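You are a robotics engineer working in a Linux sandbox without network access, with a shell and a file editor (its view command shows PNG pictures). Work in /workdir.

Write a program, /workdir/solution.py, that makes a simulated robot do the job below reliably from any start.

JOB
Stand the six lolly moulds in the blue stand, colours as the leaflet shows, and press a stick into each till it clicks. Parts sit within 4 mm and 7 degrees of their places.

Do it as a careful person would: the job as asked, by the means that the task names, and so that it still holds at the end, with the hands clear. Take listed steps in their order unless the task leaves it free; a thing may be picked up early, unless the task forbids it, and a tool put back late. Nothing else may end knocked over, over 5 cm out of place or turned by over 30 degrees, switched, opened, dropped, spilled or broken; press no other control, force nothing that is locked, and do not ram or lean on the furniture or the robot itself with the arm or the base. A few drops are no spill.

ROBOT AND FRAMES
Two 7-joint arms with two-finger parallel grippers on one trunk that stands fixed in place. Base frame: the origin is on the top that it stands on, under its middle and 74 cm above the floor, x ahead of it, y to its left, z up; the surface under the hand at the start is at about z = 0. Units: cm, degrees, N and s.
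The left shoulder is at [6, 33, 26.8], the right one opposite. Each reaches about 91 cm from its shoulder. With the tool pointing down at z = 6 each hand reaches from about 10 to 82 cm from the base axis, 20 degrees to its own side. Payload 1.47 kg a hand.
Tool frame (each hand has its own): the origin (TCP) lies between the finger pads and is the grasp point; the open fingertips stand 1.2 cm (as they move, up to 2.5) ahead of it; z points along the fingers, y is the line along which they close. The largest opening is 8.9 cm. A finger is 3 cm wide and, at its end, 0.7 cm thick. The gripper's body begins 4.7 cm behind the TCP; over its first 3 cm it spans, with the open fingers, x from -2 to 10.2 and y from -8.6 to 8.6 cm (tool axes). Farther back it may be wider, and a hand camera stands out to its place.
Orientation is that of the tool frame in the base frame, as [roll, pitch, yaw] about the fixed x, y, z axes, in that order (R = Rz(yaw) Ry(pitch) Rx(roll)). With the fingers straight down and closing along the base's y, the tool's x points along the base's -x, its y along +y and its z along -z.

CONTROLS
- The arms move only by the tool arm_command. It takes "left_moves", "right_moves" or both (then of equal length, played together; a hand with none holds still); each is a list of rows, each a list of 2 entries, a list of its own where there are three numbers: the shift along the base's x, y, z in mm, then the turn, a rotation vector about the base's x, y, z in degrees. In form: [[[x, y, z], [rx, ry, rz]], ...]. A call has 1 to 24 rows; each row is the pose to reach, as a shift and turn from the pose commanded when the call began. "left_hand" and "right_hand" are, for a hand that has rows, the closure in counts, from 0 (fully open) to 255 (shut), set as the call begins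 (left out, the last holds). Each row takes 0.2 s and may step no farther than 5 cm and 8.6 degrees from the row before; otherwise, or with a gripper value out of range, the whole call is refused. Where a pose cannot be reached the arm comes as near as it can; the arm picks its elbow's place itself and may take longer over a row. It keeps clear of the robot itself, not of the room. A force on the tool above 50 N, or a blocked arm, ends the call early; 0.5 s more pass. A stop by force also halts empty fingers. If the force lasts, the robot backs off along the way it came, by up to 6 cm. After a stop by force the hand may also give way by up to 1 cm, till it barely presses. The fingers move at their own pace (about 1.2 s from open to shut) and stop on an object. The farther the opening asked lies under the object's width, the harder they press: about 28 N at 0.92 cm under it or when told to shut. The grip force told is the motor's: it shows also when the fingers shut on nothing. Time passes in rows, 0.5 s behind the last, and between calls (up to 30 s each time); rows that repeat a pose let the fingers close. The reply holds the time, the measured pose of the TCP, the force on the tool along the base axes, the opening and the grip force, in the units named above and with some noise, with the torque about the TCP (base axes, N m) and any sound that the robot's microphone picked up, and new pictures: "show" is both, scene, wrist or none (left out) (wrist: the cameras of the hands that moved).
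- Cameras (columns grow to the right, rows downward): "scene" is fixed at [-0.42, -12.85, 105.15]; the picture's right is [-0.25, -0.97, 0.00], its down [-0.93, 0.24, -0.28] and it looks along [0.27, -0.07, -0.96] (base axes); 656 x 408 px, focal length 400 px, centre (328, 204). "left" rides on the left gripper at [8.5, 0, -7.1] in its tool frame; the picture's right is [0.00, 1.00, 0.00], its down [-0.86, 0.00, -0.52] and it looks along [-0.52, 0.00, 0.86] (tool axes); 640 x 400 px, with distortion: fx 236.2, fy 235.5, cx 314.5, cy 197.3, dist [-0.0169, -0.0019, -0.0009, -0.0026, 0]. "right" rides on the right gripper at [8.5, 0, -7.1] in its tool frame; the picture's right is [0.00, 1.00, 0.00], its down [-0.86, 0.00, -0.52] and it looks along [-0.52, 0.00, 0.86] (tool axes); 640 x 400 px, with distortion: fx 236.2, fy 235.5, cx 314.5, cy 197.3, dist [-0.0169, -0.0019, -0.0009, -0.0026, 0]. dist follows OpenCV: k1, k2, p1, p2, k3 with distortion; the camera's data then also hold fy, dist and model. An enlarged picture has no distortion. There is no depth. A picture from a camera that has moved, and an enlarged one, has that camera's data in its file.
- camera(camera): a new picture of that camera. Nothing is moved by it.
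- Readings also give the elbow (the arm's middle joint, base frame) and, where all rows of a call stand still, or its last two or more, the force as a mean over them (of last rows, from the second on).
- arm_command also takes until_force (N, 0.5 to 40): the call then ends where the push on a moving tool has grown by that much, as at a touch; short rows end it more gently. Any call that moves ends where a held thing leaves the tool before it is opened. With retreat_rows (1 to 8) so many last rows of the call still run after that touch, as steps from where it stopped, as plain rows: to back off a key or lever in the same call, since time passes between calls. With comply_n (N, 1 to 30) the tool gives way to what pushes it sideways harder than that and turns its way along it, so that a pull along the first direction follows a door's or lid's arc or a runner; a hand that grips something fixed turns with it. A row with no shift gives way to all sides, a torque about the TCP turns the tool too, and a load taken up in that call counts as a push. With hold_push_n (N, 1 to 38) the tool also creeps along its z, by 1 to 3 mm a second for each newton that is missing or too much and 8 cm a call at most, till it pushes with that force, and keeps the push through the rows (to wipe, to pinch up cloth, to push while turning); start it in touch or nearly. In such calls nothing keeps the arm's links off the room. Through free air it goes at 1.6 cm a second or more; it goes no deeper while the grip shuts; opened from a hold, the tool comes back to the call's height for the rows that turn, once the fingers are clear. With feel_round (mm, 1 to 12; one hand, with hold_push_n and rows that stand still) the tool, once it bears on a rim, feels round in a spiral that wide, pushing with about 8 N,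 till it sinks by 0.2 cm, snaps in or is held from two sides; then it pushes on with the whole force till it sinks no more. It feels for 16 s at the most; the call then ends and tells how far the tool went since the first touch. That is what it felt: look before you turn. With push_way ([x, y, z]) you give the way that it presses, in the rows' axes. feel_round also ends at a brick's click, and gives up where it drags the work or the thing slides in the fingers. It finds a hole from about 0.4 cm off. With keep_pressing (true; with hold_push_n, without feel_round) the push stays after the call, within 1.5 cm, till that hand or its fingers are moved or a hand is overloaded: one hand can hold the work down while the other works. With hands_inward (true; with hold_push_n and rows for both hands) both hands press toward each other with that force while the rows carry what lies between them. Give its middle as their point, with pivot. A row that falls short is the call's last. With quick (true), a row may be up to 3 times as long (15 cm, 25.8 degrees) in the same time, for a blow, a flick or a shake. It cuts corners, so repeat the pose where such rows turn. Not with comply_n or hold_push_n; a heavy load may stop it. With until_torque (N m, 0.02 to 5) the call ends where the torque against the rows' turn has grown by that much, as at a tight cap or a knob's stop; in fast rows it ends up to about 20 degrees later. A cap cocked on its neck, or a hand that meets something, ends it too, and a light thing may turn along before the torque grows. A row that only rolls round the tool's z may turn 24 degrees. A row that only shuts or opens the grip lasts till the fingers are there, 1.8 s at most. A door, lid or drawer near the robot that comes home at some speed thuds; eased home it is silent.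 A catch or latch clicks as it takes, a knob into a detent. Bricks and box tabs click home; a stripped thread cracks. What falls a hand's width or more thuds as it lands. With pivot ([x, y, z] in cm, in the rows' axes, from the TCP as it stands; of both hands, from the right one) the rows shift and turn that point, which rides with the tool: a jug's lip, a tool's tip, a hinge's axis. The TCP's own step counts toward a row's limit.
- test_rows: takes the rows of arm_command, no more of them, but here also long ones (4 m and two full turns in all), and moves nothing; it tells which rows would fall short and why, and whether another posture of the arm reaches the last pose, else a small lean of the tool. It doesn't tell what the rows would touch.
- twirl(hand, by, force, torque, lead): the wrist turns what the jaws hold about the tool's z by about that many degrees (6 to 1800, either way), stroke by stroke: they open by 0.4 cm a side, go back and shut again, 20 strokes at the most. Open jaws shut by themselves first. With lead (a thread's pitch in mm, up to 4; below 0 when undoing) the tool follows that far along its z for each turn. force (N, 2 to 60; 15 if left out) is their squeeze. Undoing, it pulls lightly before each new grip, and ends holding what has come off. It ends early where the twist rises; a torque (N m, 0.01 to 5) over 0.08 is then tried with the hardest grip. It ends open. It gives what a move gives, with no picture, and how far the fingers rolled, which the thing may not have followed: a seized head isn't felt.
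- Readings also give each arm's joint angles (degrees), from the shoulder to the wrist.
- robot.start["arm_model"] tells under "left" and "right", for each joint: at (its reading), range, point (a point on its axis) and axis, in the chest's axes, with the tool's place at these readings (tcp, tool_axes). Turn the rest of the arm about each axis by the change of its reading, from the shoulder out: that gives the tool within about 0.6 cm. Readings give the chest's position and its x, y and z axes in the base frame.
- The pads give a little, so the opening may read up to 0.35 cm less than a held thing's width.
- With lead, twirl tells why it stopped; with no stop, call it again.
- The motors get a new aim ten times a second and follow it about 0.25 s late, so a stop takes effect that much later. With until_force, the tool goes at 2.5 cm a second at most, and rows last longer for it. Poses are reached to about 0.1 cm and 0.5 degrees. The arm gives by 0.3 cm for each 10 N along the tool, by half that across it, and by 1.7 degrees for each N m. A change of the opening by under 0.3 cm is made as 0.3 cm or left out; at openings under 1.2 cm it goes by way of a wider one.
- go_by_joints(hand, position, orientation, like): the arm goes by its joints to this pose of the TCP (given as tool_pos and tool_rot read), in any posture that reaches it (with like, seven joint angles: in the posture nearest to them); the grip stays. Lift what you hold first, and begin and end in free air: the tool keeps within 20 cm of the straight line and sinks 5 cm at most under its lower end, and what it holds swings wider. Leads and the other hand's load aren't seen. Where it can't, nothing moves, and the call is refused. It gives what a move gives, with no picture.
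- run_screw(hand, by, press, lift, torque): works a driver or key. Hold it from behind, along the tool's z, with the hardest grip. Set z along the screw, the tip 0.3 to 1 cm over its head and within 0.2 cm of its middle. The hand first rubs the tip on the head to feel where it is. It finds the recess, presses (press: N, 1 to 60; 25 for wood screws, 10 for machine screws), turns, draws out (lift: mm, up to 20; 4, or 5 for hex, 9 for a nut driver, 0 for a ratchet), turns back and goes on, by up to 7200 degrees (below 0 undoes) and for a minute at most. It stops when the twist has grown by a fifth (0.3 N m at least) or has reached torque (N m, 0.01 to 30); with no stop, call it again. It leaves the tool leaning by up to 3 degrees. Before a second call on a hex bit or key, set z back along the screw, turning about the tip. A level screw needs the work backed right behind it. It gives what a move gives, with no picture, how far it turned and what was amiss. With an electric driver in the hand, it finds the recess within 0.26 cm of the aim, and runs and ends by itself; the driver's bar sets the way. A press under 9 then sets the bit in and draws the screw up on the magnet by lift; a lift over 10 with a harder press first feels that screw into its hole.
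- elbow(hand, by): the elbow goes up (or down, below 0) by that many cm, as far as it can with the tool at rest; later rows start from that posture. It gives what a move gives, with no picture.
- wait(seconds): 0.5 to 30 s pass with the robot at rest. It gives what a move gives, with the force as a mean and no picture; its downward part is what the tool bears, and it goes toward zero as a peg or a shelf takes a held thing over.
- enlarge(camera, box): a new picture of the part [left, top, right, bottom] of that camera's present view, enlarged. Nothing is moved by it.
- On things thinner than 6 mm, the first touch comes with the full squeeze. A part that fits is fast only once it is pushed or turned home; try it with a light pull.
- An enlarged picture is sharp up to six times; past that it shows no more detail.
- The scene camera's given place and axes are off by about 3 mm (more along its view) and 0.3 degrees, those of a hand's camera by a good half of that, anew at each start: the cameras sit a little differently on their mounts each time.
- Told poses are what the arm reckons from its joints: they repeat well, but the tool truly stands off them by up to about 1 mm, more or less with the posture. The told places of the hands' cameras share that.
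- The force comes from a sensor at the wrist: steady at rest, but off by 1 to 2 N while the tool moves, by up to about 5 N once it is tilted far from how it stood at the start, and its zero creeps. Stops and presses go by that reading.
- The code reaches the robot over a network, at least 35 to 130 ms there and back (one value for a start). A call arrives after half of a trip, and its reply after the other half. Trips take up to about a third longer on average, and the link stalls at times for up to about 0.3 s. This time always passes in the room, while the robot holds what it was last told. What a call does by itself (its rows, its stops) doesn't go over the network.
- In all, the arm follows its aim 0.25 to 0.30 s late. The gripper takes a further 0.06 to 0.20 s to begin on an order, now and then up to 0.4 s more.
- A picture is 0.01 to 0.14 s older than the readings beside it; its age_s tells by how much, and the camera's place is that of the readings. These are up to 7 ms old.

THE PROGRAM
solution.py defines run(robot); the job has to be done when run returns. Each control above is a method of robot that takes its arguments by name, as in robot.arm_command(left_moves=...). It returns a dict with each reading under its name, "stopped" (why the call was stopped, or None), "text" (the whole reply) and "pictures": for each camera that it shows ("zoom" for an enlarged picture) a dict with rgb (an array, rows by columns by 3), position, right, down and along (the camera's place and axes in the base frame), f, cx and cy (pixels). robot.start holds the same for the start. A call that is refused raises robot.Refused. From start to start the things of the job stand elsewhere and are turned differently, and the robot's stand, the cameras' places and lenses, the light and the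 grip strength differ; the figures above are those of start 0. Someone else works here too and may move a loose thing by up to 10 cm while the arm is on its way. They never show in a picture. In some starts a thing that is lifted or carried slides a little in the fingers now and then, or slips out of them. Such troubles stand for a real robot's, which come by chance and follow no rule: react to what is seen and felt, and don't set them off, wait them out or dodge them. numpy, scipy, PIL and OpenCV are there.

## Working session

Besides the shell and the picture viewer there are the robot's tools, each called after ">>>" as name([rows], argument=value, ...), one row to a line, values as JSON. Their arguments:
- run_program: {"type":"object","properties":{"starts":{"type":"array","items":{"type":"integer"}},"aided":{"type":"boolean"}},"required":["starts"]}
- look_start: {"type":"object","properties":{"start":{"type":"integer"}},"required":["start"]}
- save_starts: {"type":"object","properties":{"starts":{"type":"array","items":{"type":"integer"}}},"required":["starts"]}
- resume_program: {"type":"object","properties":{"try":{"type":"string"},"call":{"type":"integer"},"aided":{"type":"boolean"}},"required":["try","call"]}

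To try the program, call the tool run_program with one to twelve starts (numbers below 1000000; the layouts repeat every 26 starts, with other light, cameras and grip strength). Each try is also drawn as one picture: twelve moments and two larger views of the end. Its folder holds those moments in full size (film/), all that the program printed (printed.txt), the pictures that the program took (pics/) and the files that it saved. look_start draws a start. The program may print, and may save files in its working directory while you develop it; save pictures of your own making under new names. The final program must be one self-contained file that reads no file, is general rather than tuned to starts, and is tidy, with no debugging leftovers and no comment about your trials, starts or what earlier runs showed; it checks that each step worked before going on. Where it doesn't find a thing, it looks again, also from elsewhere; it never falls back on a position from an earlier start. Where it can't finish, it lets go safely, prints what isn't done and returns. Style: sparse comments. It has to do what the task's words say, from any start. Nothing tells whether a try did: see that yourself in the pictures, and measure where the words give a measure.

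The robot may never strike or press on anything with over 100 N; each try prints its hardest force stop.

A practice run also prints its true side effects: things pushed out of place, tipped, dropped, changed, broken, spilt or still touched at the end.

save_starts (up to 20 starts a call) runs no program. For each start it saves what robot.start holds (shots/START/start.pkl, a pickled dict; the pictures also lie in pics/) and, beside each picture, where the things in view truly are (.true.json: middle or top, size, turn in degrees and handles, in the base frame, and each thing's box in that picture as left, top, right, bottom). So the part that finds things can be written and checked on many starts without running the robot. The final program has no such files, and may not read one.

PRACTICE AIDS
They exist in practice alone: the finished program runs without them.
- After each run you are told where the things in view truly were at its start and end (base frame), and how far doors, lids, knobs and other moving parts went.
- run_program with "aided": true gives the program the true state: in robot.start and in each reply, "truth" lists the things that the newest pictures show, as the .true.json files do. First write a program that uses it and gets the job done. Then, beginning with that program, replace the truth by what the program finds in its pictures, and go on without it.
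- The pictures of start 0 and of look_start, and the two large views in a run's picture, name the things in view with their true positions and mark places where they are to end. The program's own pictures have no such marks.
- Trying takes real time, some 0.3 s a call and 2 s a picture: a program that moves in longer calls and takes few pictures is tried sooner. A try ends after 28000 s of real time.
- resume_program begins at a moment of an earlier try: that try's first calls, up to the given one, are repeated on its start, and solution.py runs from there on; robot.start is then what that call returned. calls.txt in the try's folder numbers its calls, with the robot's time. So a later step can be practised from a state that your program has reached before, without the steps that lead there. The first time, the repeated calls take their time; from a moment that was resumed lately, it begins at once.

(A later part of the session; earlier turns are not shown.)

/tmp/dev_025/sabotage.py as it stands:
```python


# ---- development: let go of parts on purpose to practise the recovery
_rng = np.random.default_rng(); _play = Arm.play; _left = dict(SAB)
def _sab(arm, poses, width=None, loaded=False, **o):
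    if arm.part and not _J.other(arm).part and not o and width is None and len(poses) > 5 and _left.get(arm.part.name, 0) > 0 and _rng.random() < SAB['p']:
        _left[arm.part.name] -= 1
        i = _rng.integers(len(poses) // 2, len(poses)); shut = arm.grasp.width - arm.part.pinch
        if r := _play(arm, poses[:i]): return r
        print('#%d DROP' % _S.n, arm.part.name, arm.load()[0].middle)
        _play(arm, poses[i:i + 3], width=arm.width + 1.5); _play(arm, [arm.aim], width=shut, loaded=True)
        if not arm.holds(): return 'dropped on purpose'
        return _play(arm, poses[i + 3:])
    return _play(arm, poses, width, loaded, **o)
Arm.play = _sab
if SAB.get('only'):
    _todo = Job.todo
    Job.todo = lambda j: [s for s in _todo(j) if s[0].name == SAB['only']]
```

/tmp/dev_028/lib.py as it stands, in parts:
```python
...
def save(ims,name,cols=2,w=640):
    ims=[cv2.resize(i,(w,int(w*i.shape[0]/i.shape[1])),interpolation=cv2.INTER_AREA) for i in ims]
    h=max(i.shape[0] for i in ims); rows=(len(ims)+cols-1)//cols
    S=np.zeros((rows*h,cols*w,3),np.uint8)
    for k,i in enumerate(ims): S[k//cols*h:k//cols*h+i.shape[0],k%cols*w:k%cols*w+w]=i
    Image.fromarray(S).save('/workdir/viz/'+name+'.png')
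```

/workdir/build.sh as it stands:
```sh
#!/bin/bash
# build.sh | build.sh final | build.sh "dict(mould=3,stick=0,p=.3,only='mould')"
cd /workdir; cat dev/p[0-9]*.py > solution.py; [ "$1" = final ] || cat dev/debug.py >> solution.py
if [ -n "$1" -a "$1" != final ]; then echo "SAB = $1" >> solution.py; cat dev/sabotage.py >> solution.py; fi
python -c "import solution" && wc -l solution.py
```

>>> run_program(starts=[112,113,114,115,116,117,118,119,120,121,122,123])

```text
start 112: the program ran to its end; ended at 741 s after 374 calls; force stops 0; side effects: none; picture: runs/028_start112/film.png
truly, at the start (base frame, cm): lolly stand middle [29.9, -29.1, 1.8], turned -94.0 degrees; carrot lolly mould middle [33.3, -1.9, 4.5], turned -76.0 degrees; mango lolly mould middle [30.8, -9.0, 4.5], turned -90.0 degrees; berry lolly mould middle [33.6, 5.1, 4.5], turned -146.0 degrees; carrot lolly mould middle [21.9, 7.3, 4.5], turned 135.0 degrees; mango lolly mould middle [10.9, 3.9, 4.0], turned 129.0 degrees; berry lolly mould middle [19.5, -7.2, 4.5], turned 175.0 degrees; lolly stick middle [33.3, -46.2, 2.7], turned -177.0 degrees; lolly stick middle [31.4, -57.5, 6.0], turned -87.0 degrees; lolly stick middle [30.2, -65.8, 6.0], turned 118.0 degrees; lolly stick middle [23.1, -48.5, 2.6], turned 88.0 degrees; lolly stick middle [11.9, -50.5, 2.1], turned 24.0 degrees; lolly stick middle [19.4, -61.5, 2.6], turned 108.0 degrees; smoothie lollies leaflet middle [50.3, -17.9, 13.3], turned -93.0 degrees; white stick tray middle [26.4, -57.8, 3.1], turned -87.0 degrees; white mould tray middle [25.8, -1.5, 0.7], turned -90.0 degrees
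truly, at the end (base frame, cm): lolly stand middle [29.9, -29.2, 1.8], turned -94.0 degrees; carrot lolly mould middle [26.9, -21.8, 4.8], turned -94.0 degrees; mango lolly mould middle [33.5, -29.5, 4.8], turned -95.0 degrees; berry lolly mould middle [33.0, -36.7, 4.8], turned -94.0 degrees; carrot lolly mould middle [34.1, -22.3, 4.8], turned 86.0 degrees; mango lolly mould middle [26.4, -28.8, 4.8], turned 86.0 degrees; berry lolly mould middle [25.8, -36.1, 4.8], turned 85.0 degrees; lolly stick middle [33.0, -36.7, 7.9], turned 86.0 degrees; lolly stick middle [34.1, -22.3, 7.9], turned -94.0 degrees; lolly stick middle [33.5, -29.5, 7.9], turned 86.0 degrees; lolly stick middle [25.8, -36.1, 7.9], turned 85.0 degrees; lolly stick middle [26.4, -28.8, 7.9], turned 85.0 degrees; lolly stick middle [26.9, -21.8, 7.9], turned 85.0 degrees; white stick tray middle [26.4, -57.7, 3.1], turned -87.0 degrees
Setback: the mould has left the hand.

start 113: the program ran to its end; ended at 665 s after 337 calls; force stops 0; side effects: none; picture: runs/028_start113/film.png
truly, at the start (base frame, cm): lolly stand middle [40.4, -29.5, 1.8], turned -94.0 degrees; carrot lolly mould middle [42.3, -3.1, 4.5], turned -93.0 degrees; mango lolly mould middle [43.9, -12.7, 4.5], turned -53.0 degrees; berry lolly mould middle [42.7, 4.4, 4.5], turned -93.0 degrees; carrot lolly mould middle [36.0, -10.0, 4.5], turned -87.0 degrees; mango lolly mould middle [34.8, -2.8, 4.5], turned -46.0 degrees; berry lolly mould middle [20.5, -10.1, 4.0], turned 0.0 degrees; lolly stick middle [39.7, -49.1, 6.0], turned -91.0 degrees; lolly stick middle [41.5, -56.0, 5.9], turned -93.0 degrees; lolly stick middle [37.0, -61.6, 2.6], turned 179.0 degrees; lolly stick middle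 [27.7, -45.0, 2.6], turned -6.0 degrees; lolly stick middle [25.8, -57.9, 2.6], turned 64.0 degrees; lolly stick middle [32.0, -65.8, 2.6], turned 109.0 degrees; white mould tray middle [37.3, -2.8, 0.7], turned -93.0 degrees; smoothie lollies leaflet middle [61.3, -28.9, 13.3], turned -91.0 degrees; white stick tray middle [34.6, -56.6, 3.1], turned -91.0 degrees
truly, at the end (base frame, cm): lolly stand middle [40.5, -29.5, 1.8], turned -94.0 degrees; carrot lolly mould middle [37.3, -22.1, 4.8], turned -94.0 degrees; mango lolly mould middle [44.0, -29.8, 4.8], turned -94.0 degrees; berry lolly mould middle [43.6, -36.9, 4.8], turned -94.0 degrees; carrot lolly mould middle [44.6, -22.6, 4.8], turned -94.0 degrees; mango lolly mould middle [36.8, -29.3, 4.8], turned -94.0 degrees; berry lolly mould middle [36.3, -36.5, 4.8], turned 86.0 degrees; lolly stick middle [44.6, -22.6, 7.9], turned -93.0 degrees; lolly stick middle [44.0, -29.8, 7.9], turned -93.0 degrees; lolly stick middle [37.3, -22.1, 7.9], turned 85.0 degrees; lolly stick middle [36.3, -36.5, 7.9], turned 86.0 degrees; lolly stick middle [43.6, -36.9, 7.9], turned 86.0 degrees; lolly stick middle [36.8, -29.3, 7.9], turned 86.0 degrees; white stick tray middle [34.6, -56.6, 3.1], turned -91.0 degrees

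start 114: the program ran to its end; ended at 611 s after 325 calls; force stops 0; side effects: none; picture: runs/028_start114/film.png
truly, at the start (base frame, cm): lolly stand middle [38.4, -28.2, 1.8], turned 92.0 degrees; carrot lolly mould middle [26.0, -17.9, 4.0], turned -24.0 degrees; mango lolly mould middle [43.0, -2.4, 4.5], turned 110.0 degrees; berry lolly mould middle [42.5, 7.2, 4.5], turned 116.0 degrees; carrot lolly mould middle [23.0, 2.8, 4.0], turned -85.0 degrees; mango lolly mould middle [33.8, -8.9, 4.5], turned -46.0 degrees; berry lolly mould middle [22.9, -9.1, 4.0], turned -97.0 degrees; lolly stick middle [36.1, -46.9, 2.6], turned -65.0 degrees; lolly stick middle [39.8, -55.6, 6.0], turned -91.0 degrees; lolly stick middle [39.6, -63.1, 6.0], turned -91.0 degrees; lolly stick middle [21.6, -44.5, 1.8], turned 61.0 degrees; lolly stick middle [29.8, -55.4, 6.0], turned -91.0 degrees; lolly stick middle [29.6, -62.9, 6.0], turned -91.0 degrees; white mould tray middle [35.8, -1.5, 0.7], turned -90.0 degrees; white stick tray middle [34.8, -55.5, 3.1], turned -91.0 degrees; smoothie lollies leaflet middle [61.1, -32.7, 13.3], turned -89.0 degrees
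truly, at the end (base frame, cm): lolly stand middle [38.5, -28.4, 1.8], turned 92.0 degrees; carrot lolly mould middle [34.7, -21.4, 4.8], turned -88.0 degrees; mango lolly mould middle [42.1, -28.4, 4.8], turned 92.0 degrees; berry lolly mould middle [42.3, -35.6, 4.8], turned 92.0 degrees; carrot lolly mould middle [41.8, -21.2, 4.8], turned -88.0 degrees; mango lolly mould middle [34.9, -28.6, 4.8], turned -88.0 degrees; berry lolly mould middle [35.0, -35.7, 4.8], turned -88.0 degrees; lolly stick middle [34.9, -28.6, 7.9], turned 92.0 degrees; lolly stick middle [42.3, -35.6, 7.9], turned -87.0 degrees; lolly stick middle [42.1, -28.4, 7.9], turned -88.0 degrees; lolly stick middle [35.0, -35.7, 7.9], turned 92.0 degrees; lolly stick middle [34.7, -21.4, 7.9], turned -88.0 degrees; lolly stick middle [41.8, -21.2, 7.9], turned -88.0 degrees; white stick tray middle [34.8, -55.5, 3.1], turned -91.0 degrees
Setback: the mould no longer lies as it did.

start 115: the program ran to its end; ended at 683 s after 341 calls; force stops 0; side effects: none; picture: runs/028_start115/film.png
truly, at the start (base frame, cm): lolly stand middle [35.3, -30.6, 1.8], turned 6.0 degrees; carrot lolly mould middle [43.8, -1.9, 4.5], turned -84.0 degrees; mango lolly mould middle [42.0, -8.3, 4.5], turned -140.0 degrees; berry lolly mould middle [40.6, 7.1, 4.5], turned -67.0 degrees; carrot lolly mould middle [22.9, -7.9, 4.0], turned -100.0 degrees; mango lolly mould middle [20.0, 7.0, 4.0], turned 84.0 degrees; berry lolly mould middle [31.2, -1.1, 4.5], turned -92.0 degrees; lolly stick middle [38.0, -50.9, 2.6], turned -128.0 degrees; lolly stick middle [41.8, -57.4, 6.0], turned -84.0 degrees; lolly stick middle [42.5, -64.9, 6.0], turned -84.0 degrees; lolly stick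 middle [22.9, -50.1, 1.8], turned 84.0 degrees; lolly stick middle [35.5, -60.7, 2.6], turned -11.0 degrees; lolly stick middle [36.3, -67.3, 2.5], turned -59.0 degrees; white mould tray middle [36.2, -1.2, 0.7], turned -92.0 degrees; white stick tray middle [36.8, -57.9, 3.1], turned -84.0 degrees; smoothie lollies leaflet middle [61.2, -25.9, 13.3], turned -87.0 degrees
truly, at the end (base frame, cm): lolly stand middle [35.2, -30.6, 1.8], turned 6.0 degrees; carrot lolly mould middle [42.7, -33.5, 4.8], turned -174.0 degrees; mango lolly mould middle [35.6, -34.2, 4.8], turned -174.0 degrees; berry lolly mould middle [28.5, -34.9, 4.8], turned 6.0 degrees; carrot lolly mould middle [42.0, -26.3, 4.8], turned -174.0 degrees; mango lolly mould middle [34.8, -26.9, 4.8], turned 6.0 degrees; berry lolly mould middle [27.7, -27.7, 4.8], turned -174.0 degrees; lolly stick middle [27.7, -27.7, 7.9], turned -174.0 degrees; lolly stick middle [35.6, -34.2, 7.9], turned 6.0 degrees; lolly stick middle [42.7, -33.5, 7.9], turned 6.0 degrees; lolly stick middle [28.5, -34.9, 7.9], turned 6.0 degrees; lolly stick middle [42.0, -26.3, 7.9], turned 6.0 degrees; lolly stick middle [34.8, -26.9, 7.9], turned 6.0 degrees; white stick tray middle [36.8, -57.9, 3.1], turned -84.0 degrees

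start 116: the program ran to its end; ended at 424 s after 251 calls; force stops 0; side effects: none; picture: runs/028_start116/film.png
truly, at the start (base frame, cm): lolly stand middle [35.9, -28.3, 1.8], turned -13.0 degrees; carrot lolly mould middle [42.4, 0.1, 4.5], turned 20.0 degrees; mango lolly mould middle [43.7, -10.4, 4.5], turned 134.0 degrees; berry lolly mould middle [43.6, 8.8, 4.5], turned 171.0 degrees; carrot lolly mould middle [19.5, -4.2, 4.0], turned 18.0 degrees; mango lolly mould middle [28.1, 4.0, 4.5], turned 82.0 degrees; berry lolly mould middle [31.5, -9.0, 4.5], turned 114.0 degrees; lolly stick middle [40.7, -48.0, 6.0], turned -91.0 degrees; lolly stick middle [36.9, -53.7, 2.6], turned 106.0 degrees; lolly stick middle [40.5, -63.0, 6.0], turned -91.0 degrees; lolly stick middle [22.0, -48.6, 2.1], turned -64.0 degrees; lolly stick middle [26.6, -62.2, 2.9], turned 148.0 degrees; lolly stick middle [34.7, -62.6, 2.6], turned -31.0 degrees; white mould tray middle [37.0, -0.8, 0.7], turned -92.0 degrees; smoothie lollies leaflet middle [61.6, -26.9, 13.3], turned -93.0 degrees; white stick tray middle [35.6, -55.4, 3.1], turned -91.0 degrees
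truly, at the end (base frame, cm): lolly stand middle [35.9, -28.3, 1.8], turned -13.0 degrees; carrot lolly mould middle [42.4, 0.1, 4.5], turned 20.0 degrees; mango lolly mould middle [43.7, -10.4, 4.5], turned 134.0 degrees; berry lolly mould middle [43.6, 8.8, 4.5], turned 171.0 degrees; carrot lolly mould middle [19.5, -4.2, 4.0], turned 18.0 degrees; mango lolly mould middle [28.1, 4.0, 4.5], turned 82.0 degrees; berry lolly mould middle [31.5, -9.0, 4.5], turned 114.0 degrees; lolly stick middle [40.7, -48.0, 6.0], turned -91.0 degrees; lolly stick middle [36.9, -53.7, 2.6], turned 106.0 degrees; lolly stick middle [40.5, -63.0, 6.0], turned -91.0 degrees; lolly stick middle [22.0, -48.6, 2.1], turned -64.0 degrees; lolly stick middle [26.6, -62.2, 2.9], turned 148.0 degrees; lolly stick middle [34.7, -62.6, 2.6], turned -31.0 degrees; white stick tray middle [35.6, -55.4, 3.1], turned -91.0 degrees
Setback: three pairs of moulds are not to be seen.
Setback: three pairs of moulds are not to be seen.
Not done: the mould in the back row, left.
Not done: the mould in the front row, left.
Not done: the mould in the back row, middle.
Not done: the mould in the front row, middle.
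Not done: the mould in the back row, right.
Not done: the mould in the front row, right.
Not done: the stick in the back row, left.
Not done: the stick in the back row, middle.
Not done: the stick in the back row, right.
Not done: the stick in the front row, left.
Not done: the stick in the front row, middle.
Not done: the stick in the front row, right.

start 117: the program ran to its end; ended at 789 s after 399 calls; force stops 0; side effects: none; picture: runs/028_start117/film.png
truly, at the start (base frame, cm): lolly stand middle [30.9, -1.5, 1.8], turned -9.0 degrees; carrot lolly mould middle [40.8, 28.5, 4.5], turned -90.0 degrees; mango lolly mould middle [40.8, 21.0, 4.5], turned -90.0 degrees; berry lolly mould middle [42.6, 35.3, 4.5], turned 110.0 degrees; carrot lolly mould middle [30.2, 29.9, 4.5], turned 163.0 degrees; mango lolly mould middle [20.4, 28.2, 4.0], turned -103.0 degrees; berry lolly mould middle [27.7, 35.8, 4.5], turned 172.0 degrees; lolly stick middle [38.7, -19.5, 6.0], turned -86.0 degrees; lolly stick middle [40.8, -31.0, 2.6], turned -118.0 degrees; lolly stick middle [35.7, -35.6, 2.6], turned 167.0 degrees; lolly stick middle [28.7, -20.2, 6.0], turned -86.0 degrees; lolly stick middle [27.5, -27.3, 6.0], turned -118.0 degrees; lolly stick middle [29.8, -35.2, 6.0], turned -86.0 degrees; white mould tray middle [35.8, 28.5, 0.7], turned -90.0 degrees; white stick tray middle [34.3, -27.4, 3.1], turned -86.0 degrees; smoothie lollies leaflet middle [61.8, 6.9, 13.3], turned -88.0 degrees
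truly, at the end (base frame, cm): lolly stand middle [30.9, -1.5, 1.8], turned -9.0 degrees; carrot lolly mould middle [24.4, 3.2, 4.8], turned -9.0 degrees; mango lolly mould middle [31.4, 2.1, 4.8], turned -9.0 degrees; berry lolly mould middle [38.6, 0.9, 4.8], turned 171.0 degrees; carrot lolly mould middle [23.2, -3.9, 4.8], turned 171.0 degrees; mango lolly mould middle [30.4, -5.0, 4.8], turned 171.0 degrees; berry lolly mould middle [37.4, -6.2, 4.8], turned 171.0 degrees; lolly stick middle [24.4, 3.2, 7.9], turned -9.0 degrees; lolly stick middle [30.4, -5.0, 7.9], turned 172.0 degrees; lolly stick middle [23.2, -3.9, 7.9], turned 171.0 degrees; lolly stick middle [31.4, 2.1, 7.9], turned -9.0 degrees; lolly stick middle [37.4, -6.2, 7.9], turned 171.0 degrees; lolly stick middle [38.6, 0.9, 7.9], turned 171.0 degrees; white mould tray middle [35.8, 28.5, 0.7], turned -90.0 degrees
Setback: the stick has left the hand.
Setback: the stick has left the hand.

start 118: the program ran to its end; ended at 739 s after 383 calls; force stops 0; side effects: none; picture: runs/028_start118/film.png
truly, at the start (base frame, cm): lolly stand middle [25.1, -28.9, 1.8], turned -85.0 degrees; carrot lolly mould middle [31.2, -2.2, 4.5], turned -93.0 degrees; mango lolly mould middle [31.4, -8.2, 4.5], turned -19.0 degrees; berry lolly mould middle [33.1, 3.1, 4.5], turned 174.0 degrees; carrot lolly mould middle [20.7, -9.0, 4.5], turned -93.0 degrees; mango lolly mould middle [24.4, 5.1, 4.5], turned 138.0 degrees; berry lolly mould middle [12.6, -7.2, 4.0], turned -172.0 degrees; lolly stick middle [13.0, -48.1, 2.1], turned -105.0 degrees; lolly stick middle [31.1, -49.0, 6.0], turned 83.0 degrees; lolly stick middle [34.6, -61.9, 2.6], turned 172.0 degrees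; lolly stick middle [21.0, -49.7, 6.0], turned -87.0 degrees; lolly stick middle [21.4, -57.2, 6.0], turned -87.0 degrees; lolly stick middle [21.7, -64.7, 6.0], turned -87.0 degrees; smoothie lollies leaflet middle [50.9, -25.2, 13.3], turned -87.0 degrees; white mould tray middle [26.2, -1.9, 0.7], turned -93.0 degrees; white stick tray middle [26.3, -56.9, 3.1], turned -87.0 degrees
truly, at the end (base frame, cm): lolly stand middle [25.1, -28.9, 1.8], turned -85.0 degrees; carrot lolly mould middle [28.2, -21.5, 4.8], turned -85.0 degrees; mango lolly mould middle [28.7, -28.7, 4.8], turned -86.0 degrees; berry lolly mould middle [29.3, -35.9, 4.8], turned 95.0 degrees; carrot lolly mould middle [21.0, -22.0, 4.8], turned -85.0 degrees; mango lolly mould middle [21.6, -29.2, 4.8], turned 95.0 degrees; berry lolly mould middle [22.2, -36.3, 4.8], turned -85.0 degrees; lolly stick middle [22.2, -36.3, 7.9], turned 95.0 degrees; lolly stick middle [28.7, -28.7, 7.9], turned 95.0 degrees; lolly stick middle [21.6, -29.2, 7.9], turned -86.0 degrees; lolly stick middle [21.0, -22.0, 7.9], turned 93.0 degrees; lolly stick middle [29.3, -35.9, 7.9], turned -85.0 degrees; lolly stick middle [28.2, -21.5, 7.9], turned -85.0 degrees; white stick tray middle [26.3, -56.9, 3.1], turned -87.0 degrees
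Setback: the mould has left the hand.

start 119: the program ran to its end; ended at 790 s after 405 calls; force stops 0; side effects: none; picture: runs/028_start119/film.png
truly, at the start (base frame, cm): lolly stand middle [38.7, -29.0, 1.8], turned 84.0 degrees; carrot lolly mould middle [40.2, -0.7, 4.5], turned -87.0 degrees; mango lolly mould middle [40.5, -8.2, 4.5], turned -87.0 degrees; berry lolly mould middle [39.8, 6.8, 4.5], turned -87.0 degrees; carrot lolly mould middle [34.8, -8.5, 4.5], turned 114.0 degrees; mango lolly mould middle [28.4, -9.6, 4.5], turned 93.0 degrees; berry lolly mould middle [30.2, -1.2, 4.5], turned -87.0 degrees; lolly stick middle [37.6, -48.3, 2.5], turned -160.0 degrees; lolly stick middle [40.8, -56.5, 6.0], turned -90.0 degrees; lolly stick middle [40.8, -64.0, 6.0], turned -90.0 degrees; lolly stick middle [23.0, -47.2, 2.1], turned -87.0 degrees; lolly stick middle [26.8, -56.0, 2.6], turned 129.0 degrees; lolly stick middle [34.1, -60.8, 2.6], turned -91.0 degrees; smoothie lollies leaflet middle [61.2, -23.2, 13.3], turned -91.0 degrees; white mould tray middle [35.2, -0.9, 0.7], turned -87.0 degrees; white stick tray middle [35.8, -56.5, 3.1], turned -90.0 degrees
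truly, at the end (base frame, cm): lolly stand middle [38.7, -29.3, 1.8], turned 84.0 degrees; carrot lolly mould middle [43.1, -22.6, 4.8], turned -96.0 degrees; mango lolly mould middle [42.3, -29.7, 4.8], turned -96.0 degrees; berry lolly mould middle [34.4, -36.1, 4.8], turned 84.0 degrees; carrot lolly mould middle [36.0, -21.8, 4.8], turned 84.0 degrees; mango lolly mould middle [35.1, -29.0, 4.8], turned 84.0 degrees; berry lolly mould middle [41.5, -36.8, 4.8], turned -96.0 degrees; lolly stick middle [34.4, -36.1, 7.9], turned -96.0 degrees; lolly stick middle [43.1, -22.6, 7.9], turned -95.0 degrees; lolly stick middle [42.3, -29.7, 7.9], turned -95.0 degrees; lolly stick middle [35.1, -29.0, 7.9], turned 84.0 degrees; lolly stick middle [36.0, -21.8, 7.9], turned 85.0 degrees; lolly stick middle [41.5, -36.8, 7.9], turned -96.0 degrees; white stick tray middle [35.8, -56.5, 3.1], turned -90.0 degrees
Setback: the mould has left the hand.
Setback: the mould has left the hand.

start 120: the program ran to its end; ended at 664 s after 333 calls; force stops 0; side effects: none; picture: runs/028_start120/film.png
truly, at the start (base frame, cm): lolly stand middle [33.9, -27.6, 1.8], turned 153.0 degrees; carrot lolly mould middle [42.4, -1.5, 4.5], turned -91.0 degrees; mango lolly mould middle [42.3, -9.0, 4.5], turned -91.0 degrees; berry lolly mould middle [44.0, 8.0, 4.5], turned 139.0 degrees; carrot lolly mould middle [37.8, -1.0, 4.5], turned -83.0 degrees; mango lolly mould middle [20.6, 1.5, 4.0], turned -42.0 degrees; berry lolly mould middle [30.3, 3.2, 4.5], turned -132.0 degrees; lolly stick middle [40.0, -49.5, 6.0], turned -95.0 degrees; lolly stick middle [39.4, -57.0, 6.0], turned -95.0 degrees; lolly stick middle [34.8, -66.3, 2.6],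 turned 1.0 degrees; lolly stick middle [32.1, -45.8, 3.1], turned 83.0 degrees; lolly stick middle [26.0, -50.0, 2.6], turned 63.0 degrees; lolly stick middle [28.8, -63.6, 6.0], turned -95.0 degrees; white mould tray middle [37.4, -1.4, 0.7], turned -91.0 degrees; white stick tray middle [34.4, -56.6, 3.1], turned -95.0 degrees; smoothie lollies leaflet middle [61.6, -33.2, 13.3], turned -95.0 degrees
truly, at the end (base frame, cm): lolly stand middle [33.9, -27.6, 1.8], turned 153.0 degrees; carrot lolly mould middle [25.9, -27.6, 4.8], turned 153.0 degrees; mango lolly mould middle [35.6, -24.4, 4.8], turned -27.0 degrees; berry lolly mould middle [38.7, -34.2, 4.8], turned -27.0 degrees; carrot lolly mould middle [29.2, -21.1, 4.8], turned 153.0 degrees; mango lolly mould middle [32.3, -30.8, 4.8], turned 153.0 degrees; berry lolly mould middle [42.0, -27.6, 4.8], turned 153.0 degrees; lolly stick middle [35.6, -24.4, 7.9], turned -27.0 degrees; lolly stick middle [42.0, -27.6, 7.9], turned -26.0 degrees; lolly stick middle [32.3, -30.8, 7.9], turned 153.0 degrees; lolly stick middle [25.9, -27.6, 7.9], turned -28.0 degrees; lolly stick middle [38.7, -34.2, 7.9], turned 153.0 degrees; lolly stick middle [29.2, -21.1, 7.9], turned -27.0 degrees; white stick tray middle [34.4, -56.6, 3.1], turned -95.0 degrees

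start 121: the program ran to its end; ended at 677 s after 345 calls; force stops 0; side effects: none; picture: runs/028_start121/film.png
truly, at the start (base frame, cm): lolly stand middle [34.0, -32.0, 1.8], turned -20.0 degrees; carrot lolly mould middle [41.9, -0.4, 4.5], turned -86.0 degrees; mango lolly mould middle [44.3, -9.0, 4.5], turned -13.0 degrees; berry lolly mould middle [40.4, 6.7, 4.5], turned 114.0 degrees; carrot lolly mould middle [21.1, -5.1, 4.0], turned 83.0 degrees; mango lolly mould middle [30.1, -2.8, 4.5], turned 110.0 degrees; berry lolly mould middle [38.0, -10.6, 4.5], turned 98.0 degrees; lolly stick middle [21.3, -54.1, 2.1], turned 16.0 degrees; lolly stick middle [40.8, -56.5, 6.0], turned -90.0 degrees; lolly stick middle [40.8, -48.9, 6.0], turned 75.0 degrees; lolly stick middle [30.8, -49.0, 6.0], turned -90.0 degrees; lolly stick middle [34.0, -55.2, 2.6], turned 160.0 degrees; lolly stick middle [27.6, -61.3, 2.6], turned 15.0 degrees; white mould tray middle [37.0, -0.7, 0.7], turned -86.0 degrees; smoothie lollies leaflet middle [61.7, -31.6, 13.3], turned -87.0 degrees
truly, at the end (base frame, cm): lolly stand middle [34.0, -32.0, 1.8], turned -20.0 degrees; carrot lolly mould middle [28.5, -26.2, 4.8], turned -20.0 degrees; mango lolly mould middle [32.7, -35.3, 4.8], turned -20.0 degrees; berry lolly mould middle [39.6, -37.8, 4.8], turned -20.0 degrees; carrot lolly mould middle [26.1, -32.9, 4.8], turned -20.0 degrees; mango lolly mould middle [35.3, -28.6, 4.8], turned -20.0 degrees; berry lolly mould middle [42.0, -31.1, 4.8], turned -20.0 degrees; lolly stick middle [32.7, -35.3, 7.9], turned 160.0 degrees; lolly stick middle [35.3, -28.6, 7.9], turned -20.0 degrees; lolly stick middle [28.5, -26.2, 7.9],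 turned -20.0 degrees; lolly stick middle [42.0, -31.1, 7.9], turned -20.0 degrees; lolly stick middle [26.1, -32.9, 7.9], turned 159.0 degrees; lolly stick middle [39.6, -37.8, 7.9], turned 159.0 degrees; white stick tray middle [35.8, -56.5, 3.1], turned -90.0 degrees

start 122: the program ran to its end; ended at 604 s after 310 calls; force stops 0; side effects: none; picture: runs/028_start122/film.png
truly, at the start (base frame, cm): lolly stand middle [36.4, -28.5, 1.8], turned -92.0 degrees; carrot lolly mould middle [40.6, -1.1, 4.5], turned -87.0 degrees; mango lolly mould middle [45.0, -8.4, 4.5], turned -94.0 degrees; berry lolly mould middle [40.2, 6.4, 4.5], turned -87.0 degrees; carrot lolly mould middle [33.8, 4.4, 4.5], turned -55.0 degrees; mango lolly mould middle [27.1, 3.5, 4.5], turned -137.0 degrees; berry lolly mould middle [33.7, -3.4, 4.5], turned 5.0 degrees; lolly stick middle [39.7, -47.9, 6.0], turned -88.0 degrees; lolly stick middle [39.9, -55.4, 6.0], turned -88.0 degrees; lolly stick middle [40.1, -62.9, 6.0], turned -88.0 degrees; lolly stick middle [25.2, -46.5, 2.6], turned 107.0 degrees; lolly stick middle [27.3, -53.6, 2.6], turned -169.0 degrees; lolly stick middle [23.0, -63.7, 2.8], turned -51.0 degrees; white mould tray middle [35.6, -1.3, 0.7], turned -87.0 degrees; white stick tray middle [34.9, -55.5, 3.1], turned -88.0 degrees; smoothie lollies leaflet middle [62.6, -30.1, 13.3], turned -89.0 degrees
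truly, at the end (base frame, cm): lolly stand middle [36.4, -28.6, 1.8], turned -92.0 degrees; carrot lolly mould middle [40.3, -21.6, 4.8], turned -92.0 degrees; mango lolly mould middle [40.0, -28.8, 4.8], turned -92.0 degrees; berry lolly mould middle [39.8, -36.0, 4.8], turned -92.0 degrees; carrot lolly mould middle [33.1, -21.3, 4.8], turned -92.0 degrees; mango lolly mould middle [32.9, -28.5, 4.8], turned -92.0 degrees; berry lolly mould middle [32.5, -35.6, 4.8], turned 88.0 degrees; lolly stick middle [39.8, -36.0, 7.9], turned -92.0 degrees; lolly stick middle [40.3, -21.6, 7.9], turned -92.0 degrees; lolly stick middle [40.0, -28.8, 7.9], turned -92.0 degrees; lolly stick middle [32.5, -35.6, 7.9], turned 88.0 degrees; lolly stick middle [33.1, -21.3, 7.9], turned 88.0 degrees; lolly stick middle [32.9, -28.5, 7.9], turned 88.0 degrees; white stick tray middle [34.9, -55.5, 3.1], turned -88.0 degrees

start 123: the program ran to its end; ended at 808 s after 409 calls; force stops 0; side effects: none; picture: runs/028_start123/film.png
truly, at the start (base frame, cm): lolly stand middle [38.9, -28.6, 1.8], turned -78.0 degrees; carrot lolly mould middle [45.2, -1.3, 4.5], turned 94.0 degrees; mango lolly mould middle [41.1, -9.0, 4.5], turned -90.0 degrees; berry lolly mould middle [44.0, 7.9, 4.5], turned -131.0 degrees; carrot lolly mould middle [34.1, -8.3, 4.5], turned 1.0 degrees; mango lolly mould middle [20.6, 0.7, 4.0], turned -155.0 degrees; berry lolly mould middle [38.0, 2.0, 4.5], turned 61.0 degrees; lolly stick middle [43.5, -48.9, 2.5], turned 151.0 degrees; lolly stick middle [37.3, -57.0, 2.6], turned -23.0 degrees; lolly stick middle [35.8, -65.7, 2.5], turned -41.0 degrees; lolly stick middle [22.4, -52.4, 2.1], turned -39.0 degrees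; lolly stick middle [30.8, -56.5, 6.0], turned -90.0 degrees; lolly stick middle [26.7, -62.6, 2.6], turned 123.0 degrees; white mould tray middle [36.1, -1.5, 0.7], turned -90.0 degrees; smoothie lollies leaflet middle [61.1, -26.3, 13.3], turned -87.0 degrees; white stick tray middle [35.8, -56.5, 3.1], turned -90.0 degrees
truly, at the end (base frame, cm): lolly stand middle [38.9, -28.8, 1.8], turned -78.0 degrees; carrot lolly mould middle [40.9, -21.1, 4.8], turned 102.0 degrees; mango lolly mould middle [35.4, -29.6, 4.8], turned -78.0 degrees; berry lolly mould middle [36.9, -36.7, 4.8], turned -78.0 degrees; carrot lolly mould middle [33.9, -22.5, 4.8], turned -78.0 degrees; mango lolly mould middle [42.4, -28.0, 4.8], turned -78.0 degrees; berry lolly mould middle [43.9, -35.0, 4.8], turned 102.0 degrees; lolly stick middle [43.9, -35.0, 7.9], turned 102.0 degrees; lolly stick middle [36.9, -36.7, 7.9], turned 102.0 degrees; lolly stick middle [35.4, -29.6, 7.9], turned 102.0 degrees; lolly stick middle [33.9, -22.5, 7.9], turned -78.0 degrees; lolly stick middle [40.9, -21.1, 7.9], turned -77.0 degrees; lolly stick middle [42.4, -28.0, 7.9], turned 102.0 degrees; white stick tray middle [36.0, -56.9, 3.1], turned -88.0 degrees
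Setback: the stick has left the hand.
```

```bash
cd /workdir; ls runs/028_start116 runs/028_start116/pics | head -70; grep -c . runs/028_start116/calls.txt; grep -n enlarge runs/028_start116/calls.txt | head -40 | cut -c1-160
```

```text
runs/028_start116:
calls.txt
film
film.png
pics
printed.txt
solution.py

runs/028_start116/pics:
000_left.json
000_left.png
000_right.json
000_right.png
000_scene.json
000_scene.png
008_zoom.json
008_zoom.png
012_zoom.json
012_zoom.png
020_zoom.json
020_zoom.png
023_zoom.json
023_zoom.png
026_zoom.json
026_zoom.png
030_zoom.json
030_zoom.png
035_zoom.json
035_zoom.png
041_zoom.json
041_zoom.png
044_zoom.json
044_zoom.png
048_zoom.json
048_zoom.png
056_zoom.json
056_zoom.png
060_zoom.json
060_zoom.png
067_zoom.json
067_zoom.png
071_zoom.json
071_zoom.png
074_zoom.json
074_zoom.png
079_zoom.json
079_zoom.png
082_zoom.json
082_zoom.png
086_zoom.json
086_zoom.png
089_zoom.json
089_zoom.png
097_zoom.json
097_zoom.png
102_zoom.json
102_zoom.png
110_zoom.json
110_zoom.png
115_zoom.json
115_zoom.png
118_zoom.json
118_zoom.png
122_zoom.json
122_zoom.png
126_zoom.json
126_zoom.png
130_zoom.json
130_zoom.png
133_zoom.json
251
6:6 12.2 s enlarge
10:10 16.5 s enlarge
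16:16 27.4 s enlarge
19:19 29.8 s enlarge
22:22 32.1 s enlarge
25:25 34.5 s enlarge
29:29 40.7 s enlarge
34:34 47.9 s enlarge
37:37 51.6 s enlarge
40:40 55.1 s enlarge
46:46 74.8 s enlarge
49:49 77.2 s enlarge
55:55 85.8 s enlarge
58:58 88.2 s enlarge
61:61 90.5 s enlarge
65:65 94.6 s enlarge
68:68 99.1 s enlarge
71:71 102.6 s enlarge
74:74 106.1 s enlarge
80:80 124.5 s enlarge
84:84 130.8 s enlarge
91:91 141.6 s enlarge
95:95 149.7 s enlarge
98:98 153.4 s enlarge
101:101 157.5 s enlarge
105:105 164.5 s enlarge
108:108 168.0 s enlarge
111:111 171.5 s enlarge
114:114 185.2 s enlarge
119:119 193.2 s enlarge
122:122 194.9 s enlarge
126:126 200.8 s enlarge
133:133 223.6 s enlarge
136:136 225.9 s enlarge
141:141 232.4 s enlarge
144:144 234.8 s enlarge
147:147 237.2 s enlarge
151:151 241.4 s enlarge
154:154 244.0 s enlarge
157:157 248.6 s enlarge
```

```bash
cd /workdir && python - <<'EOF'
exec(open('dev/lib.py').read())
P='runs/028_start116/pics/'
ims=[np.array(Image.open(P+n+'.png').convert('RGB')) for n in ('008_zoom','012_zoom','026_zoom','041_zoom','044_zoom','048_zoom')]
save(ims,'s116',cols=2,w=640)
EOF
cat runs/028_start116/pics/041_zoom.json; cat runs/028_start116/calls.txt | sed -n 28,42p | cut -c1-200
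```

```text
{"position": [44.71, -4.25, 36.07], "right": [-0.3308, -0.9438, -0.001], "down": [-0.761, 0.2661, 0.5917], "along": [-0.5581, 0.1965, -0.8061], "f": 345.2, "cx": 386.1, "cy": 297.1, "age_s": 0.017}28 40.7 s arm_command
29 40.7 s enlarge
30 42.7 s test_rows
31 44.9 s arm_command
32 44.9 s test_rows
33 47.9 s arm_command
34 47.9 s enlarge
35 48.0 s test_rows
36 51.5 s arm_command
37 51.6 s enlarge
38 51.7 s test_rows
39 55.0 s arm_command
40 55.1 s enlarge
41 64.0 s test_rows
42 68.9 s arm_command
```

View /workdir/viz/s116.png

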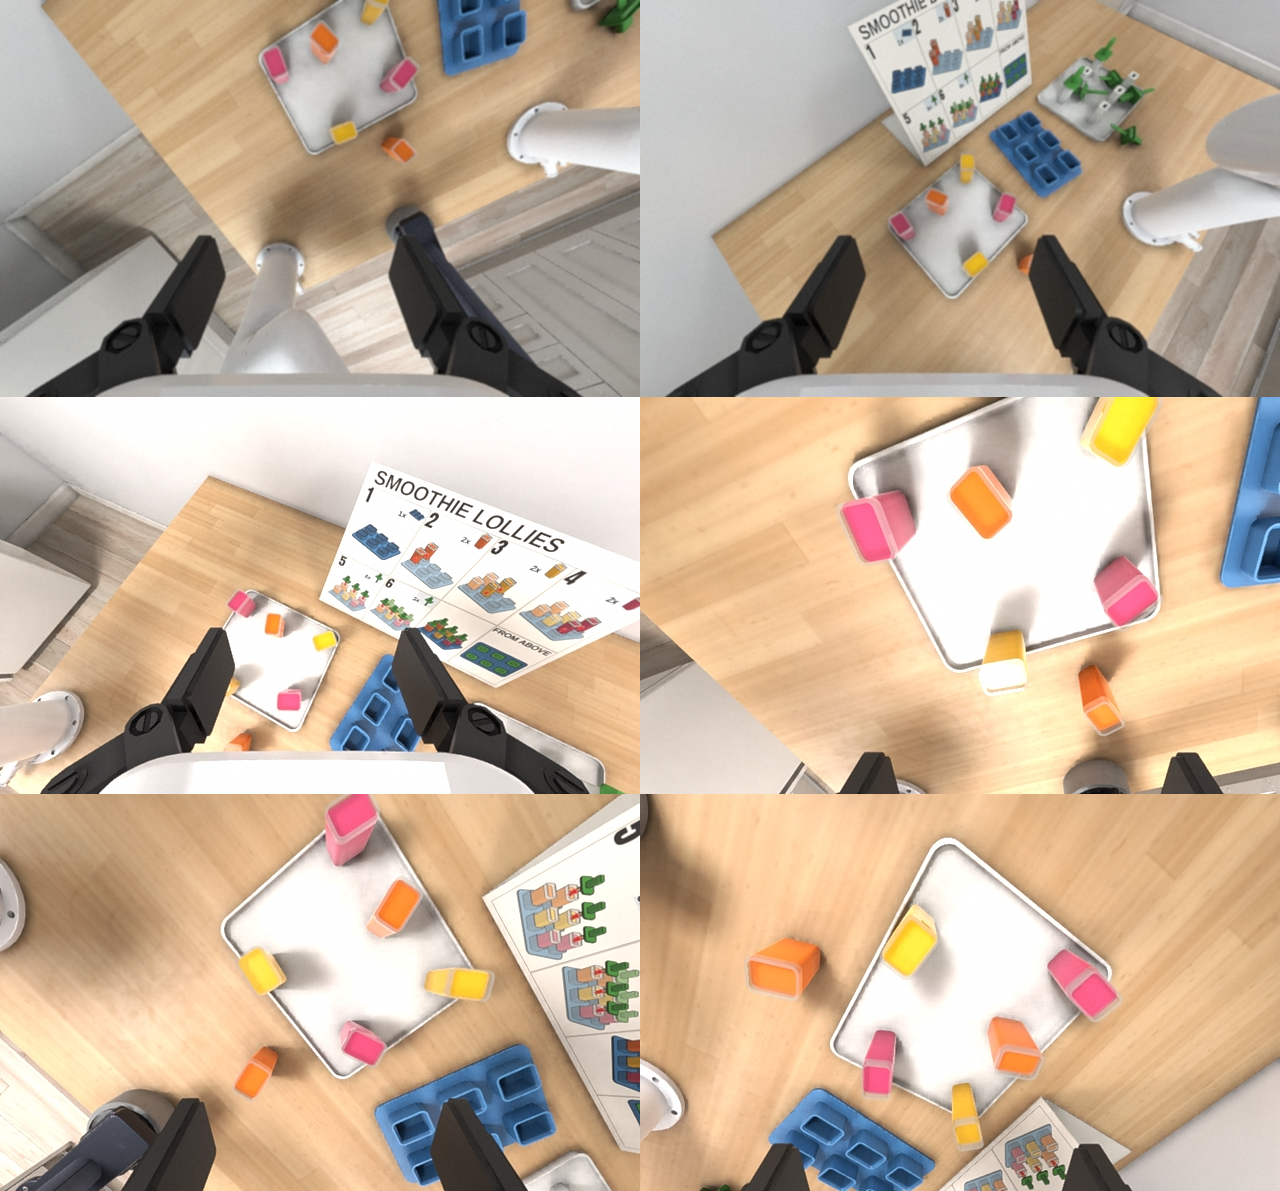

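```bash
cd /workdir && cp solution.py /tmp/final_028.py && ./build.sh
```

```text
1879 solution.py
```

>>> run_program(starts=[116])

```text
start 116: the program ran to its end; ended at 420 s after 251 calls; force stops 0; side effects: none; picture: runs/029_start116/film.png
truly, at the start (base frame, cm): lolly stand middle [35.9, -28.3, 1.8], turned -13.0 degrees; carrot lolly mould middle [42.4, 0.1, 4.5], turned 20.0 degrees; mango lolly mould middle [43.7, -10.4, 4.5], turned 134.0 degrees; berry lolly mould middle [43.6, 8.8, 4.5], turned 171.0 degrees; carrot lolly mould middle [19.5, -4.2, 4.0], turned 18.0 degrees; mango lolly mould middle [28.1, 4.0, 4.5], turned 82.0 degrees; berry lolly mould middle [31.5, -9.0, 4.5], turned 114.0 degrees; lolly stick middle [40.7, -48.0, 6.0], turned -91.0 degrees; lolly stick middle [36.9, -53.7, 2.6], turned 106.0 degrees; lolly stick middle [40.5, -63.0, 6.0], turned -91.0 degrees; lolly stick middle [22.0, -48.6, 2.1], turned -64.0 degrees; lolly stick middle [26.6, -62.2, 2.9], turned 148.0 degrees; lolly stick middle [34.7, -62.6, 2.6], turned -31.0 degrees; white mould tray middle [37.0, -0.8, 0.7], turned -92.0 degrees; smoothie lollies leaflet middle [61.6, -26.9, 13.3], turned -93.0 degrees; white stick tray middle [35.6, -55.4, 3.1], turned -91.0 degrees
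truly, at the end (base frame, cm): lolly stand middle [35.9, -28.3, 1.8], turned -13.0 degrees; carrot lolly mould middle [42.4, 0.1, 4.5], turned 20.0 degrees; mango lolly mould middle [43.7, -10.4, 4.5], turned 134.0 degrees; berry lolly mould middle [43.6, 8.8, 4.5], turned 171.0 degrees; carrot lolly mould middle [19.5, -4.2, 4.0], turned 18.0 degrees; mango lolly mould middle [28.1, 4.0, 4.5], turned 82.0 degrees; berry lolly mould middle [31.5, -9.0, 4.5], turned 114.0 degrees; lolly stick middle [40.7, -48.0, 6.0], turned -91.0 degrees; lolly stick middle [36.9, -53.7, 2.6], turned 106.0 degrees; lolly stick middle [40.5, -63.0, 6.0], turned -91.0 degrees; lolly stick middle [22.0, -48.6, 2.1], turned -64.0 degrees; lolly stick middle [26.6, -62.2, 2.9], turned 148.0 degrees; lolly stick middle [34.7, -62.6, 2.6], turned -31.0 degrees; white stick tray middle [35.6, -55.4, 3.1], turned -91.0 degrees
Setback: three pairs of moulds are not to be seen.
Setback: three pairs of moulds are not to be seen.
Not done: the mould in the back row, left.
Not done: the mould in the front row, left.
Not done: the mould in the back row, middle.
Not done: the mould in the front row, middle.
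cpu 98 pics 64
```

```bash
cd /workdir && cp /tmp/final_028.py solution.py; head -50 runs/029_start116/log.txt | cut -c1-150; cat dev/redo.py; cat dev/mkworlds.py; cat dev/data.py; ls shots | wc -l
```

```text
calibration left [1. 1. 1.] [-0.1   0.27  0.32]
calibration right [1.04 1.   0.98] [ 0.17 -0.09  0.01]
#40 found mould [  8.2  56.8 -22.6  21.8] 
     (43.64 8.82 0.42 y-9 t0.1) s18.3 q0.49 -23.576918 
     (31.57 -8.98 0.37 y-66 t0.5) s15.5 q0.44 -24.130413 
     (19.51 -4.18 -0.08 y17 t0.3) s15.8 q0.47 64.68488 
     (42.52 0.14 0.39 y19 t0.4) s12.1 q0.46 64.47391 
     (43.81 -10.42 0.37 y-46 t0.1) s7.8 q0.40 85.73869
#65 stand True (36.03 -28.27 -0.19 y-13 t0.1) St0.36 St0.36
#74 found mould [  8.2  56.8 -22.   21.8] 
     (43.66 8.86 0.44 y170 t0.4) s18.7 q0.48 -23.17129 
     (31.55 -8.94 0.38 y-66 t0.2) s15.5 q0.45 -23.856348 
     (19.53 -4.15 -0.10 y-164 t0.1) s15.9 q0.46 64.12815 
     (42.50 0.16 0.41 y19 t0.2) s12.1 q0.45 63.85882 
     (43.81 -10.40 0.40 y-46 t0.2) s9.0 q0.42 84.90844
#101 stand True (36.02 -28.24 0.01 y-13 t0.1) St0.37 St0.36
#111 found mould [  8.8  56.2 -23.2  21.2] 
     (43.64 8.82 0.48 y-10 t0.2) s18.5 q0.49 -22.799543 
     (19.53 -4.16 -0.04 y-163 t0.0) s16.5 q0.45 63.28971 
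     (31.57 -8.96 0.29 y-66 t0.2) s15.4 q0.42 -23.569454 
     (42.49 0.17 0.44 y-160 t0.2) s11.9 q0.43 63.438984 
     (43.78 -10.40 0.44 y134 t0.2) s9.2 q0.35 84.90135
#126 found stick [  8.8  53.8 -81.4 -31. ] 
     (40.57 -62.97 6.80 y90 t0.5) s20.3 q0.62  
     (37.80 -53.45 2.30 y106 t108.7) s20.3 q0.57  
     (34.37 -63.30 2.29 y-31 t108.9) s21.1 q0.54  
     (40.73 -47.97 6.81 y89 t0.9) s18.9 q0.58  
     (27.10 -61.41 2.72 y148 t96.9) s20.0 q0.52  
     (21.32 -48.93 1.75 y-64 t108.9) s19.8 q0.49 
Setback: three pairs of moulds are not to be seen.
calibration left [1. 1. 1.] [-0.09  0.3   0.32]
calibration right [1.04 1.   0.99] [ 0.18 -0.09  0.01]
#163 found mould [  7.53  56.8  -22.4   21.8 ] 
     (43.65 8.83 0.44 y-10 t0.2) s18.3 q0.48 -23.380737 
     (31.54 -8.97 0.37 y113 t0.2) s15.2 q0.43 -24.380888 
     (19.51 -4.16 -0.08 y16 t0.1) s15.2 q0.46 66.576805 
     (42.51 0.14 0.38 y-161 t0.3) s10.8 q0.45 66.09645 
     (43.80 -10.44 0.34 y134 t0.1) s7.0 q0.33 86.53114
#188 stand True (36.05 -28.27 -0.08 y-13 t0.1) St0.36 St0.36
#197 found mould [  7.6  56.8 -22.   21.8] 
     (43.66 8.84 0.39 y170 t0.2) s18.8 q0.49 -22.527119 
     (31.54 -8.96 0.36 y-67 t0.2) s15.4 q0.44 -23.984907 
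     (19.52 -4.17 -0.09 y-164 t0.0) s15.4 q0.44 65.69461 
     (42.50 0.15 0.35 y19 t0.2) s10.6 q0.44 65.289665 
     (43.82 -10.42 0.35 y-47 t0.1) s9.3 q0.38 85.891815
#224 stand True (36.06 -28.24 0.08 y-13 t0.0) St0.37 St0.37
#234 found mould [  8.8  56.2 -23.2  21.2] 
     (43.65 8.81 0.48 y170 t0.3) s18.6 q0.48 -23.411724 
     (19.52 -4.15 -0.09 y16 t0.0) s15.0 q0.47 67.38985 
     (31.55 -8.95 0.36 y115 t0.3) s15.1 q0.45 -24.846159 
exec(open('/workdir/dev/lib.py').read())
def scene_of(l):
    sc=Scene()
    for t in things_of(l):
        if isinstance(t,Leaflet): sc.leaflet=t; sc.fixed+=[t,Wall(t.pose)]
        elif isinstance(t,Stand): sc.stand=t
        elif isinstance(t,StickTray): sc.trays[Stick]=t
        elif isinstance(t,Tray): sc.trays[Mould]=t
    for t in things_of(l):
        if isinstance(t,Part):
            k=[k for k in range(6) if gap(sc.seat(type(t),k),t.pose)<1e-3]
            (sc.done[type(t)].add(k[0]) if k else sc.loose[type(t)].append(t))
    return sc
def redo(d,ns,kind,area=None):
    L=runlog(d); vs=[V(L[n]) for n in ns]; sc=scene_of(L[ns[-1]]); sc.hues=np.array([-20,55,80]); t0=time.time()
    T=[t for t in L[ns[-1]]['truth'] or [] if t['name'].endswith('lolly '+kind.name)]
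    sc.find_parts(kind,vs,area or around(np.array([t['centre'] for t in T]),10)); print(d,ns,'%.0fs'%(time.time()-t0))
    for p in sc.loose[kind]:
        t=T and min(T,key=lambda t:norm(p.middle-t['centre']))
        print('  ',xyyaw(p.pose),'s%.1f q%.2f'%(getattr(p,'support',0),getattr(p,'agreement',0)),*(('err',p.middle-t['centre'],'%.0f'%(tilt(p.pose)-t['tilt'])) if t else ()))
    return sc,vs
exec(open('/workdir/dev/lib.py').read())
W={}
for s in FILES:
    d=get(s); sc=Scene(); t0=time.time()
    ok=sc.find_fixtures(views(d,'far'))
    for kind,tag in ((Mould,'moulds'),(Stick,'sticks')):
        T=np.array([t['centre'] for t in named(d,'lolly '+kind.name)]); v=views(d,tag)
        sc.follow_fixtures(kind,v,list(T)); sc.find_parts(kind,v,around(T,12))
    fl=sc.learn_flavours()
    err=[max(min(norm(apply(p.pose,(0,0,-.85) if k is Stick else (0,0,4))-t['centre']) for p in sc.loose[k]) for t in named(d,'lolly '+k.name)) for k in (Mould,Stick)]
    print(s,ok,fl,np.sort([m.shade for m in sc.loose[Mould]]).round(),len(sc.trays),[len(v) for v in sc.loose.values()],np.round(err,2),'%.0fs'%(time.time()-t0),flush=True)
    W[s%26]=dict(leaflet=sc.leaflet.pose,stand=sc.stand.pose,trays={k.name:t.pose for k,t in sc.trays.items()},moulds=[(m.pose,m.shade) for m in sc.loose[Mould]],sticks=[m.pose for m in sc.loose[Stick]])
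pickle.dump(W,open('/workdir/dev/worlds.pkl','wb'))
import pickle,glob,re,sys,numpy as np,cv2
sys.path.insert(0,'/workdir/dev')
FILES={int(re.search(r'start(\d+)',f).group(1)):f for f in sorted(glob.glob('/workdir/runs/009_*/data.pkl')+glob.glob('/workdir/runs/010_*/data.pkl'))}
def undist(p):
    p=dict(p)
    for k in ('position','right','down','along'): p[k]=np.array(p[k],float)
    if 'dist' in p and p['dist'] is not None:
        K=np.array([[p['f'],0,p['cx']-.5],[0,p['fy'],p['cy']-.5],[0,0,1]]); K2=K.copy(); K2[1,1]=p['f']
        p['rgb']=cv2.undistort(p['rgb'],K,np.array(p['dist']),None,K2)[:345]
        del p['dist'],p['fy']
    return p
def get(s):
    d=pickle.load(open(FILES[s],'rb'))
    for l in d['log']: l['pic']=undist(l['pic'])
    return d
def named(d,n): return [t for t in d['truth'] if n in t['name']]
26
```

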